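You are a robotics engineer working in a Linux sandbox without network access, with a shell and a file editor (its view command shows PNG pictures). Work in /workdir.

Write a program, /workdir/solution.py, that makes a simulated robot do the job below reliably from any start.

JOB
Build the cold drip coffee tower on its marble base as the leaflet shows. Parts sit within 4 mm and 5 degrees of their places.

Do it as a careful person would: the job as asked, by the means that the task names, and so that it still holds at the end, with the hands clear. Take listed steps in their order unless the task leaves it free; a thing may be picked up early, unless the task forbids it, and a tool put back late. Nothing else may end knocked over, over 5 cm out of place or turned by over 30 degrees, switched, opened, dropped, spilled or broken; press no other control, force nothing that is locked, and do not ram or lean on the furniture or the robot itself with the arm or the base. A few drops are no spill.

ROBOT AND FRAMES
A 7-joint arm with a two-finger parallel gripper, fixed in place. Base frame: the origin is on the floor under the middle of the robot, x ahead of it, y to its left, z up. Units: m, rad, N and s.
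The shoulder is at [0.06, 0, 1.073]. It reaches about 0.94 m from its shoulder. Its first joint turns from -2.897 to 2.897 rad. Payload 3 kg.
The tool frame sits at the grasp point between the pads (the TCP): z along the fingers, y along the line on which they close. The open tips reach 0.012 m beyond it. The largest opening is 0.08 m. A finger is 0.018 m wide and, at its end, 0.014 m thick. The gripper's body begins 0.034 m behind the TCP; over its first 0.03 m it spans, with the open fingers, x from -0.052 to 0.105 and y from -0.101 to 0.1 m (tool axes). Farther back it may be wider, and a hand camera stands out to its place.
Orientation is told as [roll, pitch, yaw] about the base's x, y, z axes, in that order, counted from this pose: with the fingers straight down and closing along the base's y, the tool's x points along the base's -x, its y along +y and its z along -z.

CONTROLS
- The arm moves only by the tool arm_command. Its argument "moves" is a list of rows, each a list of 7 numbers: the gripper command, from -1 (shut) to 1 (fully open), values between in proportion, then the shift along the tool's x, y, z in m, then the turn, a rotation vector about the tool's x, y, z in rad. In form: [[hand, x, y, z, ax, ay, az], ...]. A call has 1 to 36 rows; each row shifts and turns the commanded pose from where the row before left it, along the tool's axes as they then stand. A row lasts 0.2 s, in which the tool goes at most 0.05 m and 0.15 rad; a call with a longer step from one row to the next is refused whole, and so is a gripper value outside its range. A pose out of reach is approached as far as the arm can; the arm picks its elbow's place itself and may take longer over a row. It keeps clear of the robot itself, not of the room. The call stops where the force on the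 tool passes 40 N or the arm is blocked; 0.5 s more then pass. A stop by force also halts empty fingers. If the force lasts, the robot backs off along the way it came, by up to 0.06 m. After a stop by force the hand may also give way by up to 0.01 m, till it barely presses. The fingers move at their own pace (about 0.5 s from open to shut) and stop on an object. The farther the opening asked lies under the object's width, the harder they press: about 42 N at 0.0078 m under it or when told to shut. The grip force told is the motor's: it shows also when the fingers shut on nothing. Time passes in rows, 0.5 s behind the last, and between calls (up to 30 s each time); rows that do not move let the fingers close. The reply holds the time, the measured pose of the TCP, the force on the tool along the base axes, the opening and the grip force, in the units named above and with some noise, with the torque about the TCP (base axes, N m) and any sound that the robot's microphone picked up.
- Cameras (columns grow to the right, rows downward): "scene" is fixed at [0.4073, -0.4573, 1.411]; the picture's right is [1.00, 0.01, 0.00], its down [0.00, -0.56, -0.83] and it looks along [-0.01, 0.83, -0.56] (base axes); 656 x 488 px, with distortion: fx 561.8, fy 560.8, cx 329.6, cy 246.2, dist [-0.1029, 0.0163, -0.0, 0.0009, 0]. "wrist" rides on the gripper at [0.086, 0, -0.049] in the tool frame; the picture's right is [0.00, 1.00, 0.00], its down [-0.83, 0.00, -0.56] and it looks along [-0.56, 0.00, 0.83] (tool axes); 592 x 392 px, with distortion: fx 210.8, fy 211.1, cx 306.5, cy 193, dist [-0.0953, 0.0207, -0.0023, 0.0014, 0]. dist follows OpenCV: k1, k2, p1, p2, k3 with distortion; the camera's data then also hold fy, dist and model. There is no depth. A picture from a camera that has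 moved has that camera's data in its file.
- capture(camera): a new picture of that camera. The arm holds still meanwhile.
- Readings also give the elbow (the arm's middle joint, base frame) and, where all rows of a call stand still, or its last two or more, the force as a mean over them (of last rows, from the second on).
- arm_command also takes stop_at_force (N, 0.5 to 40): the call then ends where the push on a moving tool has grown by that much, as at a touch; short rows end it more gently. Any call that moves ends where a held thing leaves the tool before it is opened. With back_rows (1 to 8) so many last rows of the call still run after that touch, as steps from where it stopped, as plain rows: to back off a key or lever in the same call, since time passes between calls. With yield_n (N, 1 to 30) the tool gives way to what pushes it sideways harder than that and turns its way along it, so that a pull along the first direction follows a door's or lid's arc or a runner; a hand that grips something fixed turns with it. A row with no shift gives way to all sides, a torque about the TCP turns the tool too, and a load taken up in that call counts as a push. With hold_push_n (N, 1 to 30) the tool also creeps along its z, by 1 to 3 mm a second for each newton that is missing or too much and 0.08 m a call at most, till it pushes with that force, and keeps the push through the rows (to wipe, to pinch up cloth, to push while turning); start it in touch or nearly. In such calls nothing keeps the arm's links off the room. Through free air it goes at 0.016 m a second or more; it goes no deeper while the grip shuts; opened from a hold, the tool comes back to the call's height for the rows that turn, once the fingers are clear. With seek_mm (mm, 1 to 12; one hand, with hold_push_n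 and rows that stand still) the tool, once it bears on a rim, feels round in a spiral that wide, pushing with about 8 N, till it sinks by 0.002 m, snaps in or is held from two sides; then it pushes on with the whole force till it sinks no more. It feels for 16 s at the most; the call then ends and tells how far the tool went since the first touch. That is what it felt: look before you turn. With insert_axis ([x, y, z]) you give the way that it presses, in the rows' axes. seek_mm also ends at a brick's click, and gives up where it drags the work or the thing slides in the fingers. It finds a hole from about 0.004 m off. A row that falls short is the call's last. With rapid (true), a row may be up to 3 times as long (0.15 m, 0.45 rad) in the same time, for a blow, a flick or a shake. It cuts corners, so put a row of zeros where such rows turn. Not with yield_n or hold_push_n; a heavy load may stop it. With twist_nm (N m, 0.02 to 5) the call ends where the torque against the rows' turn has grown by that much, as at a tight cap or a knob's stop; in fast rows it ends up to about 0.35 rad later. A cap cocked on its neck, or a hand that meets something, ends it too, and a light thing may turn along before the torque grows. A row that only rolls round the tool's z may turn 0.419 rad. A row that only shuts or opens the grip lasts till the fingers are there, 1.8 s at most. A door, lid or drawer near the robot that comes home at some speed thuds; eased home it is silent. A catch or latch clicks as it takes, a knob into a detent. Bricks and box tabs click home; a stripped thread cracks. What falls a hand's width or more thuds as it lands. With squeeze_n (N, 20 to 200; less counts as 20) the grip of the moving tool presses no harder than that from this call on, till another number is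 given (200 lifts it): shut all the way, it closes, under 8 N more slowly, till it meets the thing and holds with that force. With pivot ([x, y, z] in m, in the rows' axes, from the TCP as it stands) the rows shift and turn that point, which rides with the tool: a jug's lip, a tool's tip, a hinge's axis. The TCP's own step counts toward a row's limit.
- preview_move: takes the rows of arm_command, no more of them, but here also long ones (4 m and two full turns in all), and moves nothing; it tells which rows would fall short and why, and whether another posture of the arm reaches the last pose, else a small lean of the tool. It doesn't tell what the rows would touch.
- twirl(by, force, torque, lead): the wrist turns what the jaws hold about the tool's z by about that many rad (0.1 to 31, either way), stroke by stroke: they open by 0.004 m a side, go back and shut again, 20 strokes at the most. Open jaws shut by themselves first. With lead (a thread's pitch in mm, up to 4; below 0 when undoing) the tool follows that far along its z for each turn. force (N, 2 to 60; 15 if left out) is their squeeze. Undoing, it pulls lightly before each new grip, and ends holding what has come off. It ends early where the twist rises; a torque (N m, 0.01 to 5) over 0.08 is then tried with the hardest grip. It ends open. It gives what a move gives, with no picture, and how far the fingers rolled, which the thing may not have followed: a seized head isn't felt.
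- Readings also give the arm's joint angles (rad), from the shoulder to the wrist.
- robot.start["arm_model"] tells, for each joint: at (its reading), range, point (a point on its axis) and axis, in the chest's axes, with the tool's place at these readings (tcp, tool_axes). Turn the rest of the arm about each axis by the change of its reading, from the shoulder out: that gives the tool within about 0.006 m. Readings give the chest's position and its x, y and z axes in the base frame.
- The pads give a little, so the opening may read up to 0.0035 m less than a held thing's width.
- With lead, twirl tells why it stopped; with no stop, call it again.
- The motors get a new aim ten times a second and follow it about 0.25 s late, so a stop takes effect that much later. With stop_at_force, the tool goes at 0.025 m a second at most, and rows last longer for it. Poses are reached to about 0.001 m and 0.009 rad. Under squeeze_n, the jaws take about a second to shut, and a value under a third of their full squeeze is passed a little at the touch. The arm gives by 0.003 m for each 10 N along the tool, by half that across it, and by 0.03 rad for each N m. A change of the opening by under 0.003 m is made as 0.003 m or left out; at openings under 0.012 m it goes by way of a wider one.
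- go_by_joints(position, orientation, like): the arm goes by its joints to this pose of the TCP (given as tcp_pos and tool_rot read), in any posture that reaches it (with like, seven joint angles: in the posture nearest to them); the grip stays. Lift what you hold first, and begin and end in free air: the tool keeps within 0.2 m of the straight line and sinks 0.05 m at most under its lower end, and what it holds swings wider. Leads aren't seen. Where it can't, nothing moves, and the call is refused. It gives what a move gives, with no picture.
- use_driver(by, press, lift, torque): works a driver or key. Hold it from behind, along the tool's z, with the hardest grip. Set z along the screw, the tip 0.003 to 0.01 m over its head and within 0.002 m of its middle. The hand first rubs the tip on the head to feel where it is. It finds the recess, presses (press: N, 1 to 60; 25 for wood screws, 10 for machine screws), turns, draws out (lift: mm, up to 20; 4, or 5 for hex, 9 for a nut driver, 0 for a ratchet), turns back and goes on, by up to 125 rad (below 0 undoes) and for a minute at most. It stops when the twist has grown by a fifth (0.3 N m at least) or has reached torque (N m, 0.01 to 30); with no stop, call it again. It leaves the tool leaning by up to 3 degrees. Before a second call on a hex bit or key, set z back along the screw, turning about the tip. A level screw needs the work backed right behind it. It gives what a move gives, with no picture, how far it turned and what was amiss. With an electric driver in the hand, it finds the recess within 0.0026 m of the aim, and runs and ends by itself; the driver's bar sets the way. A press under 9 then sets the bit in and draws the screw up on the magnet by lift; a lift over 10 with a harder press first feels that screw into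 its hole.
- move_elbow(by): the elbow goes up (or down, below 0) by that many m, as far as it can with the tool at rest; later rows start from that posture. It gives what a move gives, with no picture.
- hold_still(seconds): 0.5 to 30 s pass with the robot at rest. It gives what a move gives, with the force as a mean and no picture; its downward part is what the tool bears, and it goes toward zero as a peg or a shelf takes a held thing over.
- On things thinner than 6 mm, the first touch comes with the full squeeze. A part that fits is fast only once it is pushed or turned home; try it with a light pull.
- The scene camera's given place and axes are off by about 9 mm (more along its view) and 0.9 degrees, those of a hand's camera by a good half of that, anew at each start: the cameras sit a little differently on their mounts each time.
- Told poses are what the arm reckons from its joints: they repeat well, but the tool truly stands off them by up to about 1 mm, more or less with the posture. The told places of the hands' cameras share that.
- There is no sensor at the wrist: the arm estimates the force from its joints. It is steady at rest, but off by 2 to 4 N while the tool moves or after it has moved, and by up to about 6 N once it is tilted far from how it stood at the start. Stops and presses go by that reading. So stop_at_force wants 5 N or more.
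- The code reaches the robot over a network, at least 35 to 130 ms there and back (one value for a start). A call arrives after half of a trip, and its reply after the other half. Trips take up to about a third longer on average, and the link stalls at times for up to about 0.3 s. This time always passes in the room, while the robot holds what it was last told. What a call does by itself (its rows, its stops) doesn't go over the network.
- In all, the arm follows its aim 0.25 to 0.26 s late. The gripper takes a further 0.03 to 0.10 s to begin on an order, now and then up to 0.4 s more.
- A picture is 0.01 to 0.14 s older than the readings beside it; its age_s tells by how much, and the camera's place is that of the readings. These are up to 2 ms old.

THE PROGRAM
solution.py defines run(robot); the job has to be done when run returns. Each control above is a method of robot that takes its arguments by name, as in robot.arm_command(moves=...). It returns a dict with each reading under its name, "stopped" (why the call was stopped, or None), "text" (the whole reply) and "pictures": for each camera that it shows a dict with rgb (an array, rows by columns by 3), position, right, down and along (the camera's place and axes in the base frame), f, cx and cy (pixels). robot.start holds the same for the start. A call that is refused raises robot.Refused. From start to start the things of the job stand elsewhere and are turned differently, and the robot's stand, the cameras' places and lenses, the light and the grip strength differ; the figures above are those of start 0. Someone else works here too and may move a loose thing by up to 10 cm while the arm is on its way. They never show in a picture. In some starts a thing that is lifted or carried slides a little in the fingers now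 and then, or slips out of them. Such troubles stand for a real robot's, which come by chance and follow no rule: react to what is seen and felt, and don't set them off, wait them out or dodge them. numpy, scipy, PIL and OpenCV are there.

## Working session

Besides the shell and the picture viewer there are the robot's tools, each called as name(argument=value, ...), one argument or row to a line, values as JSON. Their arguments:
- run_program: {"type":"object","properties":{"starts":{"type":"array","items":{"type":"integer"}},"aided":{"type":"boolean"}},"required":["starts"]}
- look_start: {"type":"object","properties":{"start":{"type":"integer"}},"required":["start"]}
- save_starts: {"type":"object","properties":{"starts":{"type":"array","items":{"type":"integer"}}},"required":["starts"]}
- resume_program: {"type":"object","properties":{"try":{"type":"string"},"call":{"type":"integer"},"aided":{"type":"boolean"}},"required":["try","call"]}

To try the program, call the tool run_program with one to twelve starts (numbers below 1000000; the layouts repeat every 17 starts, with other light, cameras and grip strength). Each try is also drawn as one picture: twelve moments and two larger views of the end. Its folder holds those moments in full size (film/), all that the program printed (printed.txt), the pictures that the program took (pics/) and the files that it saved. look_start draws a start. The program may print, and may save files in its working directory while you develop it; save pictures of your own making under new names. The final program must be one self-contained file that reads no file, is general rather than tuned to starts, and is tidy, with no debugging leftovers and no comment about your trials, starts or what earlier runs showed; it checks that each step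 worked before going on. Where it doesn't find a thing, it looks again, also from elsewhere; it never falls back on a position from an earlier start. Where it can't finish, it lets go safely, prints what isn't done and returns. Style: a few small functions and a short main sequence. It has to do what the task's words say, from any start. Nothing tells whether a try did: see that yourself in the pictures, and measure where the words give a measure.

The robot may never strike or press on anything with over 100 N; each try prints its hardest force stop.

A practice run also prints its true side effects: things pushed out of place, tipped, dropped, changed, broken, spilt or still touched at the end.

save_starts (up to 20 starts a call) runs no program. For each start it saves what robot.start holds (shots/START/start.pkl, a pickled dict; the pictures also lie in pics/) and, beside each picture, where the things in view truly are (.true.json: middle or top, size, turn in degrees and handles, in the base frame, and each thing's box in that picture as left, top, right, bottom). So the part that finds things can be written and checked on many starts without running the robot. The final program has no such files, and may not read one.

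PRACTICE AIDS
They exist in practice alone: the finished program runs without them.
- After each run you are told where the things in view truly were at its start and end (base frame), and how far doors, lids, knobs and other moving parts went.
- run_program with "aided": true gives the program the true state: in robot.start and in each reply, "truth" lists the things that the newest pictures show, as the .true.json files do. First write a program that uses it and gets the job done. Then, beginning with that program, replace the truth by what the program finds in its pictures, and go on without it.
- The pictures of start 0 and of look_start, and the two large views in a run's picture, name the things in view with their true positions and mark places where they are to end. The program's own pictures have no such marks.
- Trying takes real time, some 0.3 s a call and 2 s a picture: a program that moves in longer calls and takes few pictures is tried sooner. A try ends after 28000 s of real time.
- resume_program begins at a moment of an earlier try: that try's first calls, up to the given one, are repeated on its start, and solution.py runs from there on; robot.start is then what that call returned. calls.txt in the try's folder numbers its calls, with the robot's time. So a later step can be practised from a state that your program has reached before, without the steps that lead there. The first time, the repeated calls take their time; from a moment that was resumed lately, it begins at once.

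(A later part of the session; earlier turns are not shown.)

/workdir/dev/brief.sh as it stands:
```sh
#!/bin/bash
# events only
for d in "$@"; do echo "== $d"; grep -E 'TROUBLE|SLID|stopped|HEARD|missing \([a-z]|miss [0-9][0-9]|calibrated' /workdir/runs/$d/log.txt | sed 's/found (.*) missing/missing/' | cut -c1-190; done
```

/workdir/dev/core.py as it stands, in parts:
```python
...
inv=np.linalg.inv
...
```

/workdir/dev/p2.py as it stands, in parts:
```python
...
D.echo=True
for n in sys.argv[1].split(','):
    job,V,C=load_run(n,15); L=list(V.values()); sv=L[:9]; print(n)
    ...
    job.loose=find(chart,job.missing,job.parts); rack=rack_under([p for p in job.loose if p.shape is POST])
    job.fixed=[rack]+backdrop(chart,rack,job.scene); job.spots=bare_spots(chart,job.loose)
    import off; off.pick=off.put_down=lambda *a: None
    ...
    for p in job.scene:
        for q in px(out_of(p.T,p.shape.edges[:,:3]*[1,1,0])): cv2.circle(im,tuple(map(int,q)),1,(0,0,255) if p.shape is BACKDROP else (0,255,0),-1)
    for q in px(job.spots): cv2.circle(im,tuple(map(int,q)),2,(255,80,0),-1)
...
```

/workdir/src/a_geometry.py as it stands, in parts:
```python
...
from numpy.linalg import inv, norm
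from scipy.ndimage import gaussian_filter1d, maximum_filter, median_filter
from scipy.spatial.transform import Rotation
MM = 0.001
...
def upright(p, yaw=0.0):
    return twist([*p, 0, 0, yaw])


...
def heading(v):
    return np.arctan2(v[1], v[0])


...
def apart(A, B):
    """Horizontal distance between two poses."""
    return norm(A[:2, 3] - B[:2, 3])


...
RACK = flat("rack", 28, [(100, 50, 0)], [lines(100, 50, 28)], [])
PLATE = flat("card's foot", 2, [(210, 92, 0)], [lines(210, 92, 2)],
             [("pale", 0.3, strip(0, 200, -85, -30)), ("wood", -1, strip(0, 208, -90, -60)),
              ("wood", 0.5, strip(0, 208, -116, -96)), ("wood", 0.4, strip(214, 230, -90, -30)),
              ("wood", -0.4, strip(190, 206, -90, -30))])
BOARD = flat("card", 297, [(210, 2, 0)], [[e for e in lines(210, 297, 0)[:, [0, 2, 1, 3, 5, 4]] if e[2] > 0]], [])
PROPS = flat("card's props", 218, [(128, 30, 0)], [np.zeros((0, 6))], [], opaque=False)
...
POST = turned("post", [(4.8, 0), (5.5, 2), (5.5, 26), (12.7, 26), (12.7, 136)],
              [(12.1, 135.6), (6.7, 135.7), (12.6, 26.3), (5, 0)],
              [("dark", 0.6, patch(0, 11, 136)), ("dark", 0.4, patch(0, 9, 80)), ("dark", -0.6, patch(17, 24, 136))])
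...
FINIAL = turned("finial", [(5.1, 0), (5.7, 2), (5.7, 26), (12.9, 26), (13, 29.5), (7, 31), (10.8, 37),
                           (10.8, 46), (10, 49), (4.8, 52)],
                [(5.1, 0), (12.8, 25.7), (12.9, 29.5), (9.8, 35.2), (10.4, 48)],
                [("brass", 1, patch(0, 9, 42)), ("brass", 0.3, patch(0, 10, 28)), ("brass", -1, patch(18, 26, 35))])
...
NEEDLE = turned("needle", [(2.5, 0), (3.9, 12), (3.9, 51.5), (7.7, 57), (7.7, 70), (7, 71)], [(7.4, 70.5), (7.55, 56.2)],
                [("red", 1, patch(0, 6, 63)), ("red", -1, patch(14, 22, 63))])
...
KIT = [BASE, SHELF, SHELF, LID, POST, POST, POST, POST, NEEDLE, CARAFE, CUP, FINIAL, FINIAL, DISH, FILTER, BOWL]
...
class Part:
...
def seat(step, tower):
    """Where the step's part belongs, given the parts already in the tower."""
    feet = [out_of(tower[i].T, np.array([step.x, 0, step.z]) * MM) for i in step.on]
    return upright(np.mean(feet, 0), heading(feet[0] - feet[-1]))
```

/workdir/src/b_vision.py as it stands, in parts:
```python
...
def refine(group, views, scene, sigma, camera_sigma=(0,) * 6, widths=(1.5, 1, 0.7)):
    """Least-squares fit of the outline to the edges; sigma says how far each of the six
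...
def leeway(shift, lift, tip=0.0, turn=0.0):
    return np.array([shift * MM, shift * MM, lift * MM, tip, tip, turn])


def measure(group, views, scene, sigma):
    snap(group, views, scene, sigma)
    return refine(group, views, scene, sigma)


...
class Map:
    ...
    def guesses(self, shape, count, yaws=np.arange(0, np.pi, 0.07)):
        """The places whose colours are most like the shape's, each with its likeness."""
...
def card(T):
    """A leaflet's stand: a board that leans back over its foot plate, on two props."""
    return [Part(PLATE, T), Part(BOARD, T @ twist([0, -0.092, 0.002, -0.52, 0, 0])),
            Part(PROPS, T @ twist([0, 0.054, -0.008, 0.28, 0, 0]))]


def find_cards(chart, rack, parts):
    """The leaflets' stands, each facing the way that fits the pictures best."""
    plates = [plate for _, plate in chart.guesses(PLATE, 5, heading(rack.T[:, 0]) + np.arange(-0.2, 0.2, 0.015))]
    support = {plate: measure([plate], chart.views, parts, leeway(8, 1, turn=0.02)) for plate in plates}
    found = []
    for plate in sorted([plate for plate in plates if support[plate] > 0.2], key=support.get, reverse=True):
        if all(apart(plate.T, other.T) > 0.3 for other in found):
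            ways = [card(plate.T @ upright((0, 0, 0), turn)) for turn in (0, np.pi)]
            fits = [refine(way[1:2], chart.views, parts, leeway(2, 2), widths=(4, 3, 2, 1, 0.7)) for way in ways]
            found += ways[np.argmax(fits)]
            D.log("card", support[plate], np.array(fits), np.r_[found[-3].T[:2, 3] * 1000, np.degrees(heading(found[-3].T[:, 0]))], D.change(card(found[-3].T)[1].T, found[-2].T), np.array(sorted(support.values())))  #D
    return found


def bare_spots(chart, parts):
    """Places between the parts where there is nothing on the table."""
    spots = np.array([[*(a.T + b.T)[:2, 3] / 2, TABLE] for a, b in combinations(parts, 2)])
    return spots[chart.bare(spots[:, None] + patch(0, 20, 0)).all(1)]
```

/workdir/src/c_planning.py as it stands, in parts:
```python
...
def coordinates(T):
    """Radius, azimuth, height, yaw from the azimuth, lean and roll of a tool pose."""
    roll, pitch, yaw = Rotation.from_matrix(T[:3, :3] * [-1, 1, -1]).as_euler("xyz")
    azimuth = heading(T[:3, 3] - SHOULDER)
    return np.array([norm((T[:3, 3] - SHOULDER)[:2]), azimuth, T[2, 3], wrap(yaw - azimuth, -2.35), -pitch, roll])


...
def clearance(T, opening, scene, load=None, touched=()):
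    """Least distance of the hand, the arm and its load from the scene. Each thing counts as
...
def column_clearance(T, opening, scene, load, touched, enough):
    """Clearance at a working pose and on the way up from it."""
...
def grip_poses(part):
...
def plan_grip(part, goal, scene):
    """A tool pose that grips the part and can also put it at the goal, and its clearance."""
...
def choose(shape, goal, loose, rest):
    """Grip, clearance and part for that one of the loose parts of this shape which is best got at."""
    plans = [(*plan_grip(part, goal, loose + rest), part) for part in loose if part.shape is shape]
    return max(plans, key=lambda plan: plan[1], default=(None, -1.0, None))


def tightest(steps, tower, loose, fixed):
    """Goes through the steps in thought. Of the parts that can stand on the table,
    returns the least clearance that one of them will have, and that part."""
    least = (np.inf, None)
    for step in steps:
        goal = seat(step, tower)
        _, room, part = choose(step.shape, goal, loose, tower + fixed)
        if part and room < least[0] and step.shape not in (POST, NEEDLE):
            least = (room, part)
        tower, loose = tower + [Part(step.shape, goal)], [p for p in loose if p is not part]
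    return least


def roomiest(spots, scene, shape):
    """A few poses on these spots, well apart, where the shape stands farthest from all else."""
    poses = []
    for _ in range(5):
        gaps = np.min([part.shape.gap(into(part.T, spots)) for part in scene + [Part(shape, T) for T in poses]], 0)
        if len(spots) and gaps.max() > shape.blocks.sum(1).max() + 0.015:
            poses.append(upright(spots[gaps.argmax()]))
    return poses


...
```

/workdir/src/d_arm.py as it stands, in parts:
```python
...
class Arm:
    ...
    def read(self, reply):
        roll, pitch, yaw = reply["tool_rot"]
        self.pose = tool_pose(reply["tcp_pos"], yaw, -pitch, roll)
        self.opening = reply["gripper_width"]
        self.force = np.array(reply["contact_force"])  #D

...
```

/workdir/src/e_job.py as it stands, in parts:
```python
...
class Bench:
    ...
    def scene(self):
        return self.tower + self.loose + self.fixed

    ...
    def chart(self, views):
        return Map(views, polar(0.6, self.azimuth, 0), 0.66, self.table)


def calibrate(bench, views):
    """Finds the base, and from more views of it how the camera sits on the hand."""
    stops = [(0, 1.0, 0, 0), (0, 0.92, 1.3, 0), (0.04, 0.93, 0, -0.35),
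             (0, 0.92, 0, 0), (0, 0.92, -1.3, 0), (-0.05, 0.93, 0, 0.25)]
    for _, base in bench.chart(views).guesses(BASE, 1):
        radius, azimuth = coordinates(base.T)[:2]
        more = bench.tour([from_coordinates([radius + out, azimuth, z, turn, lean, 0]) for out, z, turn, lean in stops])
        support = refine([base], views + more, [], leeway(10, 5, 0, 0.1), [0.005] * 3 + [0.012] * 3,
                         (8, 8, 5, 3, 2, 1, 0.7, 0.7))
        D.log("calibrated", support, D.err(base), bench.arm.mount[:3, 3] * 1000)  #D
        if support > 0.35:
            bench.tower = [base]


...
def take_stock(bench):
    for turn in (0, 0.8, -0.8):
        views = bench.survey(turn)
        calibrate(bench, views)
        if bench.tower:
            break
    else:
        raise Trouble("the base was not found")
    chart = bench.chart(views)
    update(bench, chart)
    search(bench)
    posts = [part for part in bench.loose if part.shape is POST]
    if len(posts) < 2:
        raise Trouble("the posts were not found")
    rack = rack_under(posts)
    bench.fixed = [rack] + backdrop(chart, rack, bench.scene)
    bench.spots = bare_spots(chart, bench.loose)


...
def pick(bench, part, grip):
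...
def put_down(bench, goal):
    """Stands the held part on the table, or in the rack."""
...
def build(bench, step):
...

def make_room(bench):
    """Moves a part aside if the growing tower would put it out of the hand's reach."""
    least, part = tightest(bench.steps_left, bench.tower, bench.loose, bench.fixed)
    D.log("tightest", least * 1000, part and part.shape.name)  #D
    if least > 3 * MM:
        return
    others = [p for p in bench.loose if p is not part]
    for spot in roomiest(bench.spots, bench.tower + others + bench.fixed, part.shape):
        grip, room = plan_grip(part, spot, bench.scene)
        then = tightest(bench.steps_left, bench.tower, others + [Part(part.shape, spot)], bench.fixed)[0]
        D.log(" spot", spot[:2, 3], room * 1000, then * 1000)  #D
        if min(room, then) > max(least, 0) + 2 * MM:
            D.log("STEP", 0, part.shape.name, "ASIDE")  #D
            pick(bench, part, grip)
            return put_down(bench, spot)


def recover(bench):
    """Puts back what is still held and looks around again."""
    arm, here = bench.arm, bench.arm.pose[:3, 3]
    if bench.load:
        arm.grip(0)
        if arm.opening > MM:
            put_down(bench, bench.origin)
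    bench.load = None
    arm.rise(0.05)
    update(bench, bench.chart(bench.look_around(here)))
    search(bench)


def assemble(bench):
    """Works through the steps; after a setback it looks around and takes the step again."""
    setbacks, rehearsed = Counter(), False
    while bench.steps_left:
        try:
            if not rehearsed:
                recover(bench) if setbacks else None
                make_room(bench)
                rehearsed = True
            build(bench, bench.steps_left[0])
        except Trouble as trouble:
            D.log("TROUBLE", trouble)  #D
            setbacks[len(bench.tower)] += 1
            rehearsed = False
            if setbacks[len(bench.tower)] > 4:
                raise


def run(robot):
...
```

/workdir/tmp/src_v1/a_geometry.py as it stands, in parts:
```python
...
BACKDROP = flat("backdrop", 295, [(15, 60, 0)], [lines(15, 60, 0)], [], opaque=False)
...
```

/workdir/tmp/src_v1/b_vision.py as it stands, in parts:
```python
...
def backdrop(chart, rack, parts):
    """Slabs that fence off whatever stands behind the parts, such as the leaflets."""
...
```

View /workdir/tmp/a.png

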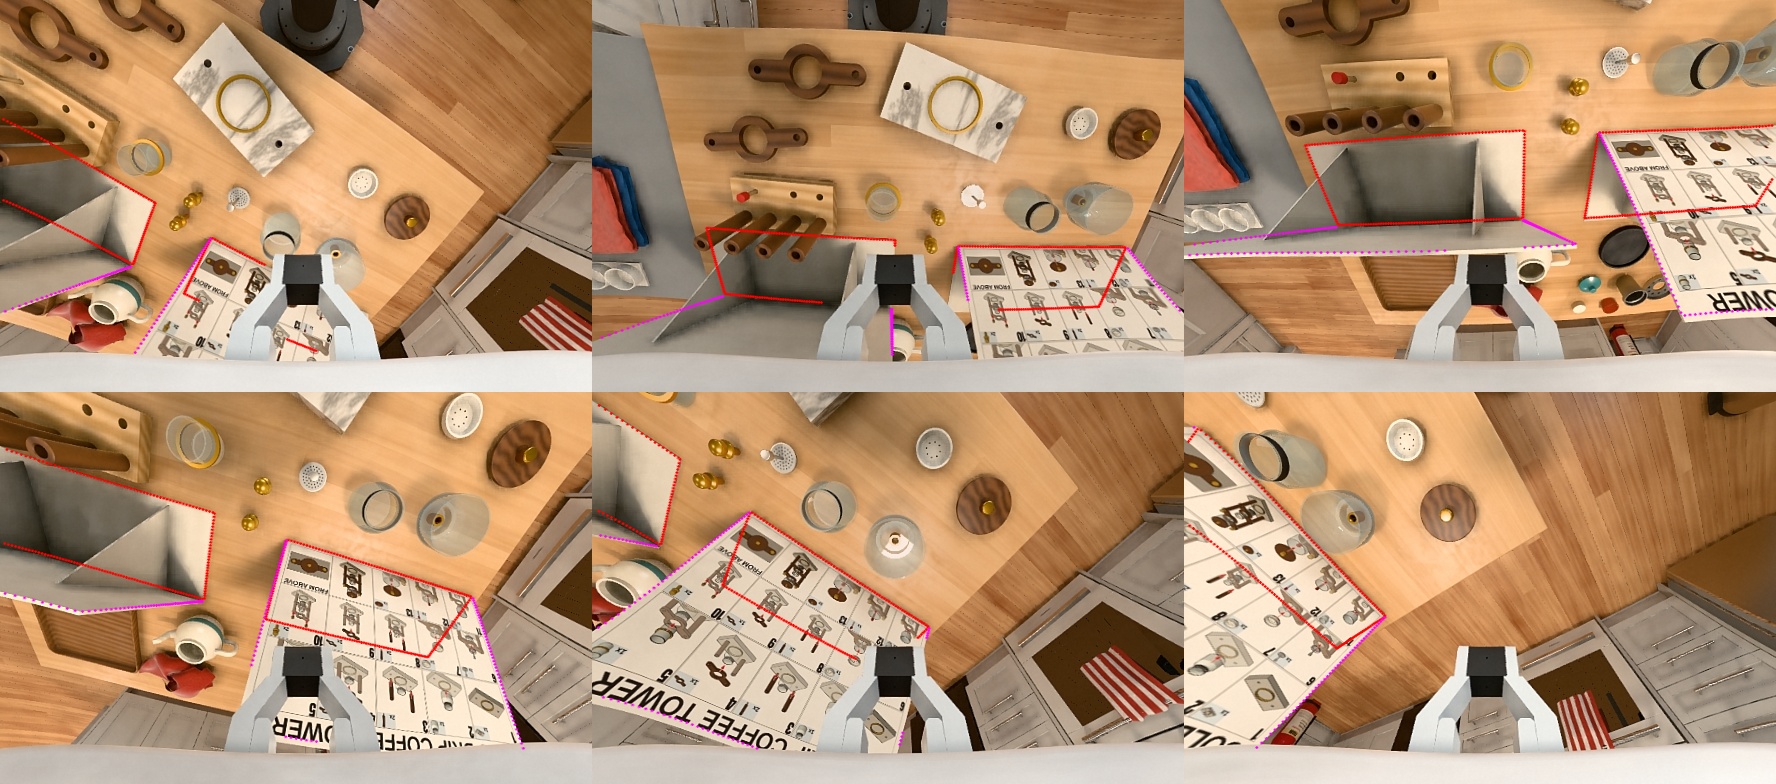

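```bash
cd /workdir; python3 - <<'E'
def edit(p,pairs):
    s=open(p).read()
    for a,b in pairs:
        assert s.count(a)==1,(s.count(a),a)
        s=s.replace(a,b)
    open(p,'w').write(s)
s=open('src/b_vision.py').read()
a=s.index('def find_cards('); b=s.index('def bare_spots')
s=s[:a]+'''def find_cards(chart, rack, parts):
    """The leaflets' stands behind the rack, each facing the way that fits the pictures."""
    found = []
    for _, plate in chart.guesses(PLATE, 8, heading(rack.T[:, 0]) + np.arange(-0.2, 0.2, 0.015)):
        measure([plate], chart.views, parts, leeway(8, 1, turn=0.02))
        for way in (card(plate.T), card(plate.T @ upright((0, 0, 0), np.pi))):
            support = refine(way[1:2], chart.views, parts, leeway(2, 2), widths=(4, 3, 2, 1, 0.7))
            if support > 0.25:
                found.append((support, way))
    cards = []
    for support, way in sorted(found, key=lambda item: -item[0]):
        if all(apart(way[0].T, other.T) > 0.3 for other in cards):
            cards += way
            D.log("card", support, np.r_[way[0].T[:2, 3] * 1000, np.degrees(heading(way[0].T[:, 0]))])  #D
    return cards


'''+s[b:]
open('src/b_vision.py','w').write(s)
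edit('src/a_geometry.py',[("[(210, 2, 0)]","[(210, 4, 0)]"),(", median_filter","")])
edit('src/e_job.py',[("backdrop(chart, rack, bench.scene)","find_cards(chart, rack, bench.parts)")])
edit('dev/p2.py',[("backdrop(chart,rack,job.scene)","find_cards(chart,rack,job.parts)"),("p.shape is BACKDROP","p in job.fixed"),("for n in sys.argv[1].split(','):","for n in sys.argv[1].split(',') if sys.argv[1]!='all' else [f'017_start{i}' for i in range(34,46)]+['015_start13','015_start14']:")])
E
cd dev; export OMP_NUM_THREADS=1; timeout 570 python3 p2.py all
```

```text
017_start34
-1 card 0.745 [476.2 877.6 -45.1]
-1 card 0.494 [869.5 473.2 134.9]
-1 tightest -1000 finial
-1  spot [0.57 0.46] 13.9 14.6
-1 STEP 0 finial ASIDE
  t 8 40
017_start35
-1 card 0.7 [728.6 473.1 134.9]
-1 card 0.642 [345.9 853.5 -45.0]
-1 tightest 12.7 finial
  t 6 36
017_start36
-1 card 0.673 [797.4 424.2 -88.9]
-1 card 0.633 [798.7 -130.3 90.0]
-1 tightest 15 bowl
  t 5 31
017_start37
-1 card 0.672 [295.8 827.4 -45.1]
-1 card 0.548 [692.5 437.4 135.0]
-1 tightest 16.1 shelf
  t 5 28
017_start38
-1 card 0.647 [807.2 376.5 -89.6]
-1 card 0.583 [799.8 -180.5 89.9]
-1 tightest 9.88 finial
  t 6 58
017_start39
-1 card 0.69 [849.6 -80.8 89.9]
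-1 card 0.68 [847.4 445.2 -90.2]
-1 tightest -1000 finial
-1  spot [0.53 0.46] 2.78 15
-1 STEP 0 finial ASIDE
  t 12 28
017_start40
-1 card 0.78 [903.1 462.9 -92.0]
-1 card 0.61 [900.1 -82.5 89.9]
-1 tightest 12.9 bowl
  t 5 33
017_start41
-1 card 0.739 [237.6 876.7 -45.6]
-1 card 0.651 [622.1 508.2 135.0]
-1 tightest -1000 finial
-1  spot [0.09 0.76] 0.727 14.7
-1  spot [0.36 0.38] 17.5 14.7
-1 STEP 0 finial ASIDE
  t 19 34
017_start42
-1 card 0.699 [367.9 892.4 -45.0]
-1 card 0.568 [763.4 509.9 135.0]
-1 tightest 14.7 cup
  t 5 50
017_start43
-1 card 0.746 [362.9 829.9 -44.0]
-1 card 0.616 [728.1 473.1 134.9]
-1 tightest 14.8 shelf
  t 5 51
017_start44
-1 card 0.793 [383.5 757.8 -45.2]
-1 card 0.757 [763.2 367.4 135.0]
-1 tightest -1000 finial
-1  spot [0.48 0.26] 26 14
-1 STEP 0 finial ASIDE
  t 11 34
017_start45
-1 card 0.755 [273.8 852.9 -44.9]
-1 card 0.713 [656.9 474.1 135.0]
-1 card 0.368 [944.4 988.3 135.1]
-1 tightest 15.8 carafe
  t 6 30
015_start13
-1 card 0.599 [450.0 890.0 -45.0]
-1 card 0.591 [833.2 509.7 135.0]
-1 tightest 16.6 finial
  t 4 41
015_start14
-1 card 0.688 [310.1 888.5 -44.9]
-1 card 0.63 [693.1 508.9 134.9]
-1 tightest 15.1 finial
  t 6 58
```

```bash
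cd /workdir/dev; sed -i 's/            if support > 0.25:\r\?$/            if support > 0.3:/' ../src/b_vision.py; grep -n "support > 0" ../src/b_vision.py; cat > g3.py <<'E'
from off import *
SH={s.name:s for s in KIT+[RACK,PLATE,BOARD,PROPS]}
S,spots=pickle.load(open('../runs/017_start39/scene.pkl','rb'))
P=[Part(SH[n],T) for n,T in S]
f=[p for p in P if p.shape is FINIAL and p.T[0,3]>.7][0]
R=[]
for T in grip_poses(f):
    load=Part(FINIAL,inv(T)@f.T,True); R.append((column_clearance(T,.038,P,load,[f],-.5),T))
R.sort(key=lambda r:-r[0])
for room,T in R[:6]:
    print(round(room*1000,1),coordinates(T)[3:5],[(p.shape.name,round(c*1000,1)) for p in P if p is not f and (c:=column_clearance(T,.038,[p],None,[],-.5))<.012], 'self',round(clearance(T,.038,[f],None,[f])*1000,1))
E
python3 g3.py
```

```text
274:            if support > 0.3:
5.7 [0.4468 0.6   ] [('base', np.float64(11.6)), ('card', np.float64(5.7)), ('card', np.float64(6.9))] self 14.6
3.6 [0.2723 0.6   ] [('base', np.float64(3.6)), ('card', np.float64(5.1))] self 14.6
2.8 [0.2723 0.45  ] [('base', np.float64(8.4)), ('card', np.float64(2.8)), ('card', np.float64(5.6))] self 24.1
2.1 [0.0977 0.45  ] [('base', np.float64(2.1)), ('card', np.float64(5.2))] self 24.1
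1.6 [ 3.0648 -0.6   ] [('card', np.float64(1.6))] self 23.0
-0.1 [-0.0768  0.45  ] [('base', np.float64(0.8)), ('card', np.float64(-0.1))] self 24.1
```

```bash
cd /workdir; python3 - <<'E'
s=open('src/c_planning.py').read()
a=s.index('def tightest('); b=s.index('def roomiest')
s=s[:a]+'''def rehearse(steps, tower, loose, fixed):
    """Goes through the steps in thought. Returns the clearance that each loose part will have."""
    rooms = {}
    for step in steps:
        goal = seat(step, tower)
        _, room, part = choose(step.shape, goal, [p for p in loose if p not in rooms], tower + fixed)
        if part:
            rooms[part] = room
        tower = tower + [Part(step.shape, goal)]
    return rooms


'''+s[b:]
open('src/c_planning.py','w').write(s)
s=open('src/e_job.py').read()
a=s.index('def make_room('); b=s.index('def recover')
s=s[:a]+'''def make_room(bench):
    """Moves aside the parts that the growing tower would put out of the hand's reach."""
    rooms = rehearse(bench.steps_left, bench.tower, bench.loose, bench.fixed)
    D.log("rooms", [(p.shape.name[:3], round(r * 1000)) for p, r in rooms.items()])  #D
    for part in [p for p in rooms if rooms[p] < 3 * MM and p.shape not in (POST, NEEDLE)]:
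        others, best, plan = [p for p in bench.loose if p is not part], max(rooms[part], 0), None
        for spot in roomiest(bench.spots, bench.tower + others + bench.fixed, part.shape):
            grip, room = plan_grip(part, spot, bench.scene)
            then = rehearse(bench.steps_left, bench.tower, others + [Part(part.shape, spot)], bench.fixed)
            room = min([room] + [then[p] for p in then if then[p] < rooms.get(p, np.inf) - MM])
            D.log(" spot", spot[:2, 3], room * 1000)  #D
            if room > best + MM * bool(plan):
                best, plan = room, (grip, spot)
        if plan:
            D.log("STEP", 0, part.shape.name, "ASIDE", best * 1000, coordinates(plan[0])[3:5])  #D
            pick(bench, part, plan[0])
            put_down(bench, plan[1])


'''+s[b:]
a=s.index('def assemble('); b=s.index('def run')
s=s[:a]+'''def assemble(bench):
    """Works through the steps; after a setback it looks around and takes the step again."""
    setbacks = Counter()
    while bench.steps_left:
        try:
            if setbacks:
                recover(bench)
            make_room(bench)
            for step in bench.steps_left:
                build(bench, step)
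        except Trouble as trouble:
            D.log("TROUBLE", trouble)  #D
            setbacks[len(bench.tower)] += 1
            if setbacks[len(bench.tower)] > 4:
                raise


'''+s[b:]
open('src/e_job.py','w').write(s)
E
python3 dev/build.py; cd dev;  export OMP_NUM_THREADS=1; timeout 570 python3 p2.py 017_start39,017_start41; sed -i 's/calibrated/ASIDE|followed/' brief.sh
```

```text
1186 lines
017_start39
-1 card 0.69 [849.6 -80.8 89.9]
-1 card 0.68 [847.4 445.2 -90.2]
-1 rooms ((car 28) (pos 12) (pos 12) (she 34) (cup 22) (fil 23) (dis 15) (pos 12) (pos 21) (she 20) (fin 26) (fin -1000) (bow 19) (nee 19) (lid 29))
-1  spot [0.53 0.46] 2.78
-1  spot [0.59 0.44] 0.69
-1  spot [0.69 0.37] 2.1
-1  spot [0.51 0.03] 5.65
-1  spot [0.59 0.01] 5.65
-1 STEP 0 finial ASIDE 5.65 [0.45 0.60]
  t 33 28
017_start41
-1 card 0.739 [237.6 876.7 -45.6]
-1 card 0.651 [622.1 508.2 135.0]
-1 rooms ((car 22) (pos 11) (pos 11) (she 34) (cup 22) (fil 26) (dis 17) (pos 10) (pos 21) (she 16) (fin 16) (fin -1000) (bow 15) (nee 19) (lid 29))
-1  spot [0.09 0.76] 0.727
-1  spot [0.36 0.38] 17.5
-1  spot [0.43 0.51] -1000
-1  spot [0.02 0.74] 5.52
-1  spot [0.22 0.40] 14.4
-1 STEP 0 finial ASIDE 17.5 [-0.09 -0.00]
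  t 42 34
```

run_program(
  starts=[56,51,58,61],
  aided=true,
)

```text
start 56: the program ran to its end; ended at 285 s after 73 calls; force stops 5, the hardest at 64 N; side effects: none; picture: runs/018_start56/film.png
truly, at the start (base frame, m): marble tower base middle [0.608, 0.167, 0.758], turned -93.0 degrees; walnut post middle [0.707, -0.005, 0.81], turned -90.0 degrees; walnut post middle [0.707, -0.055, 0.81], turned -90.0 degrees; walnut post middle [0.707, -0.105, 0.81], turned -90.0 degrees; walnut post middle [0.707, -0.155, 0.81], turned -90.0 degrees; walnut ring shelf middle [0.56, -0.12, 0.746], turned -87.0 degrees; brass finial middle [0.452, 0.112, 0.766], turned -63.0 degrees; walnut ring shelf middle [0.443, -0.046, 0.746], turned -90.0 degrees; brass finial middle [0.779, 0.196, 0.766], turned -32.0 degrees; small glass carafe middle [0.587, 0.344, 0.781], turned -97.0 degrees; glass grounds cup middle [0.451, 0.387, 0.776], turned 19.0 degrees; steel filter disc middle [0.466, 0.179, 0.768], turned -169.0 degrees; white drip dish middle [0.472, 0.264, 0.749], turned 133.0 degrees; glass water bowl middle [0.598, 0.539, 0.782], turned -86.0 degrees; red valve needle middle [0.653, -0.13, 0.775], turned -90.0 degrees; walnut tower lid middle [0.45, 0.541, 0.756], turned -86.0 degrees
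truly, at the end (base frame, m): marble tower base middle [0.608, 0.167, 0.758], turned -93.0 degrees; walnut post middle [0.707, -0.005, 0.81], turned -90.0 degrees; walnut post middle [0.707, -0.155, 0.81], turned -90.0 degrees; walnut ring shelf middle [0.56, -0.12, 0.746], turned -87.0 degrees; brass finial middle [0.452, 0.112, 0.766], turned -63.0 degrees; walnut ring shelf middle [0.443, -0.046, 0.746], turned -90.0 degrees; brass finial middle [0.779, 0.196, 0.766], turned -32.0 degrees; small glass carafe middle [0.587, 0.344, 0.781], turned -97.0 degrees; glass grounds cup middle [0.451, 0.387, 0.776], turned 19.0 degrees; steel filter disc middle [0.466, 0.179, 0.768], turned -169.0 degrees; white drip dish middle [0.472, 0.264, 0.749], turned 133.0 degrees; glass water bowl middle [0.598, 0.539, 0.782], turned -86.0 degrees; walnut tower lid middle [0.45, 0.541, 0.756], turned -86.0 degrees; coffee tower leaflet middle [0.851, 0.447, 0.873], turned -90.0 degrees; teapot leaflet middle [0.858, -0.082, 0.873], turned 90.0 degrees; small cream teapot middle [1.025, 0.142, 0.779], turned 94.0 degrees
Not done, because the arm did not get where it was sent: carafe, post, post, shelf, cup, filter, dish, post, post, shelf, finial, finial, bowl, needle, lid

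start 51: the program ran to its end; ended at 625 s after 507 calls; force stops 0; side effects: dt post is still touched; picture: runs/018_start51/film.png
truly, at the start (base frame, m): marble tower base middle [0.429, 0.436, 0.758], turned 84.0 degrees; walnut post middle [0.692, 0.449, 0.81], turned -44.0 degrees; walnut post middle [0.728, 0.414, 0.81], turned -44.0 degrees; walnut post middle [0.764, 0.38, 0.81], turned -44.0 degrees; walnut post middle [0.8, 0.345, 0.81], turned -44.0 degrees; walnut ring shelf middle [0.711, 0.231, 0.746], turned -44.0 degrees; brass finial middle [0.497, 0.609, 0.766], turned -16.0 degrees; walnut ring shelf middle [0.583, 0.196, 0.746], turned -44.0 degrees; brass finial middle [0.583, 0.343, 0.766], turned 32.0 degrees; small glass carafe middle [0.329, 0.614, 0.781], turned 41.0 degrees; glass grounds cup middle [0.582, 0.562, 0.776], turned -130.0 degrees; steel filter disc middle [0.127, 0.609, 0.768], turned 70.0 degrees; white drip dish middle [0.22, 0.523, 0.749], turned 168.0 degrees; glass water bowl middle [0.424, 0.693, 0.782], turned -37.0 degrees; red valve needle middle [0.745, 0.323, 0.775], turned -44.0 degrees; walnut tower lid middle [0.224, 0.674, 0.756], turned -40.0 degrees
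truly, at the end (base frame, m): marble tower base middle [0.43, 0.436, 0.758], turned 84.0 degrees; walnut post middle [0.439, 0.52, 0.812], turned -16.0 degrees; walnut post middle [0.476, 0.365, 0.996], turned 15.0 degrees; walnut post middle [0.764, 0.38, 0.81], turned -44.0 degrees; walnut post middle [0.8, 0.345, 0.81], turned -44.0 degrees; walnut ring shelf middle [0.711, 0.231, 0.746], turned -44.0 degrees; brass finial middle [0.567, 0.462, 0.766], turned -84.0 degrees; walnut ring shelf middle [0.583, 0.196, 0.746], turned -44.0 degrees; brass finial middle [0.583, 0.343, 0.766], turned 32.0 degrees; small glass carafe middle [0.43, 0.435, 0.811], turned 20.0 degrees; glass grounds cup middle [0.582, 0.562, 0.776], turned -130.0 degrees; steel filter disc middle [0.127, 0.609, 0.768], turned 70.0 degrees; white drip dish middle [0.22, 0.523, 0.749], turned 168.0 degrees; glass water bowl middle [0.424, 0.693, 0.782], turned -37.0 degrees; red valve needle middle [0.745, 0.323, 0.775], turned -44.0 degrees; walnut tower lid middle [0.224, 0.674, 0.756], turned -40.0 degrees
Not done, because the arm did not get where it was sent: post, shelf, cup, filter, dish, post, post, shelf, finial, finial, bowl, needle, lid

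start 58: the program ran to its end; ended at 760 s after 642 calls; force stops 0; side effects: none; picture: runs/018_start58/film.png
truly, at the start (base frame, m): marble tower base middle [0.247, 0.559, 0.758], turned -43.0 degrees; walnut post middle [0.484, 0.456, 0.81], turned -47.0 degrees; walnut post middle [0.518, 0.42, 0.81], turned -47.0 degrees; walnut post middle [0.553, 0.383, 0.81], turned -47.0 degrees; walnut post middle [0.587, 0.347, 0.81], turned -47.0 degrees; walnut ring shelf middle [0.481, 0.248, 0.746], turned -50.0 degrees; brass finial middle [0.343, 0.597, 0.766], turned -47.0 degrees; walnut ring shelf middle [0.306, 0.268, 0.746], turned -40.0 degrees; brass finial middle [0.311, 0.403, 0.766], turned 166.0 degrees; small glass carafe middle [0.146, 0.696, 0.781], turned -135.0 degrees; glass grounds cup middle [-0.076, 0.701, 0.776], turned 2.0 degrees; steel filter disc middle [0.006, 0.651, 0.768], turned 74.0 degrees; white drip dish middle [0.07, 0.554, 0.749], turned -140.0 degrees; glass water bowl middle [0.024, 0.828, 0.782], turned 152.0 degrees; red valve needle middle [0.53, 0.328, 0.775], turned -47.0 degrees; walnut tower lid middle [0.135, 0.407, 0.756], turned 171.0 degrees
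truly, at the end (base frame, m): marble tower base middle [0.247, 0.559, 0.758], turned -43.0 degrees; walnut post middle [0.31, 0.501, 0.934], turned -32.0 degrees; walnut post middle [0.185, 0.617, 0.934], turned -61.0 degrees; walnut post middle [0.31, 0.501, 0.812], turned -64.0 degrees; walnut post middle [0.185, 0.617, 0.812], turned -63.0 degrees; walnut ring shelf middle [0.247, 0.559, 1.008], turned -43.0 degrees; brass finial middle [0.31, 0.501, 1.014], turned -69.0 degrees; walnut ring shelf middle [0.248, 0.559, 0.886], turned -43.0 degrees; brass finial middle [0.185, 0.617, 1.014], turned 135.0 degrees; small glass carafe middle [0.247, 0.558, 0.811], turned -153.0 degrees; glass grounds cup middle [0.248, 0.559, 0.894], turned -27.0 degrees; white drip dish middle [0.248, 0.56, 0.932], turned -154.0 degrees; glass water bowl middle [0.248, 0.56, 1.034], turned -175.0 degrees; walnut tower lid middle [0.248, 0.56, 1.086], turned 160.0 degrees

start 61: the program ran to its end; ended at 740 s after 630 calls; force stops 0; side effects: none; picture: runs/018_start61/film.png
truly, at the start (base frame, m): marble tower base middle [0.36, 0.349, 0.758], turned -155.0 degrees; walnut post middle [0.61, 0.32, 0.81], turned -45.0 degrees; walnut post middle [0.645, 0.284, 0.81], turned -45.0 degrees; walnut post middle [0.68, 0.249, 0.81], turned -45.0 degrees; walnut post middle [0.716, 0.214, 0.81], turned -45.0 degrees; walnut ring shelf middle [0.618, 0.109, 0.746], turned -41.0 degrees; brass finial middle [0.494, 0.439, 0.766], turned 21.0 degrees; walnut ring shelf middle [0.459, 0.088, 0.746], turned 142.0 degrees; brass finial middle [0.742, 0.157, 0.766], turned -124.0 degrees; small glass carafe middle [0.192, 0.693, 0.781], turned 59.0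 degrees; glass grounds cup middle [0.27, 0.473, 0.776], turned -54.0 degrees; steel filter disc middle [0.113, 0.44, 0.768], turned -34.0 degrees; white drip dish middle [0.054, 0.638, 0.749], turned -178.0 degrees; glass water bowl middle [0.33, 0.558, 0.782], turned -136.0 degrees; red valve needle middle [0.66, 0.193, 0.775], turned -45.0 degrees; walnut tower lid middle [0.135, 0.568, 0.756], turned -43.0 degrees
truly, at the end (base frame, m): marble tower base middle [0.36, 0.349, 0.758], turned -155.0 degrees; walnut post middle [0.284, 0.313, 0.934], turned -16.0 degrees; walnut ring shelf middle [0.361, 0.349, 1.008], turned 25.0 degrees; brass finial middle [0.284, 0.313, 1.014], turned 67.0 degrees; walnut ring shelf middle [0.36, 0.349, 0.886], turned -155.0 degrees; brass finial middle [0.437, 0.385, 1.014], turned -94.0 degrees; small glass carafe middle [0.361, 0.35, 0.811], turned 30.0 degrees; glass grounds cup middle [0.36, 0.348, 0.894], turned -85.0 degrees; glass water bowl middle [0.361, 0.349, 1.034], turned -149.0 degrees; walnut tower lid middle [0.36, 0.349, 1.086], turned -72.0 degrees
```

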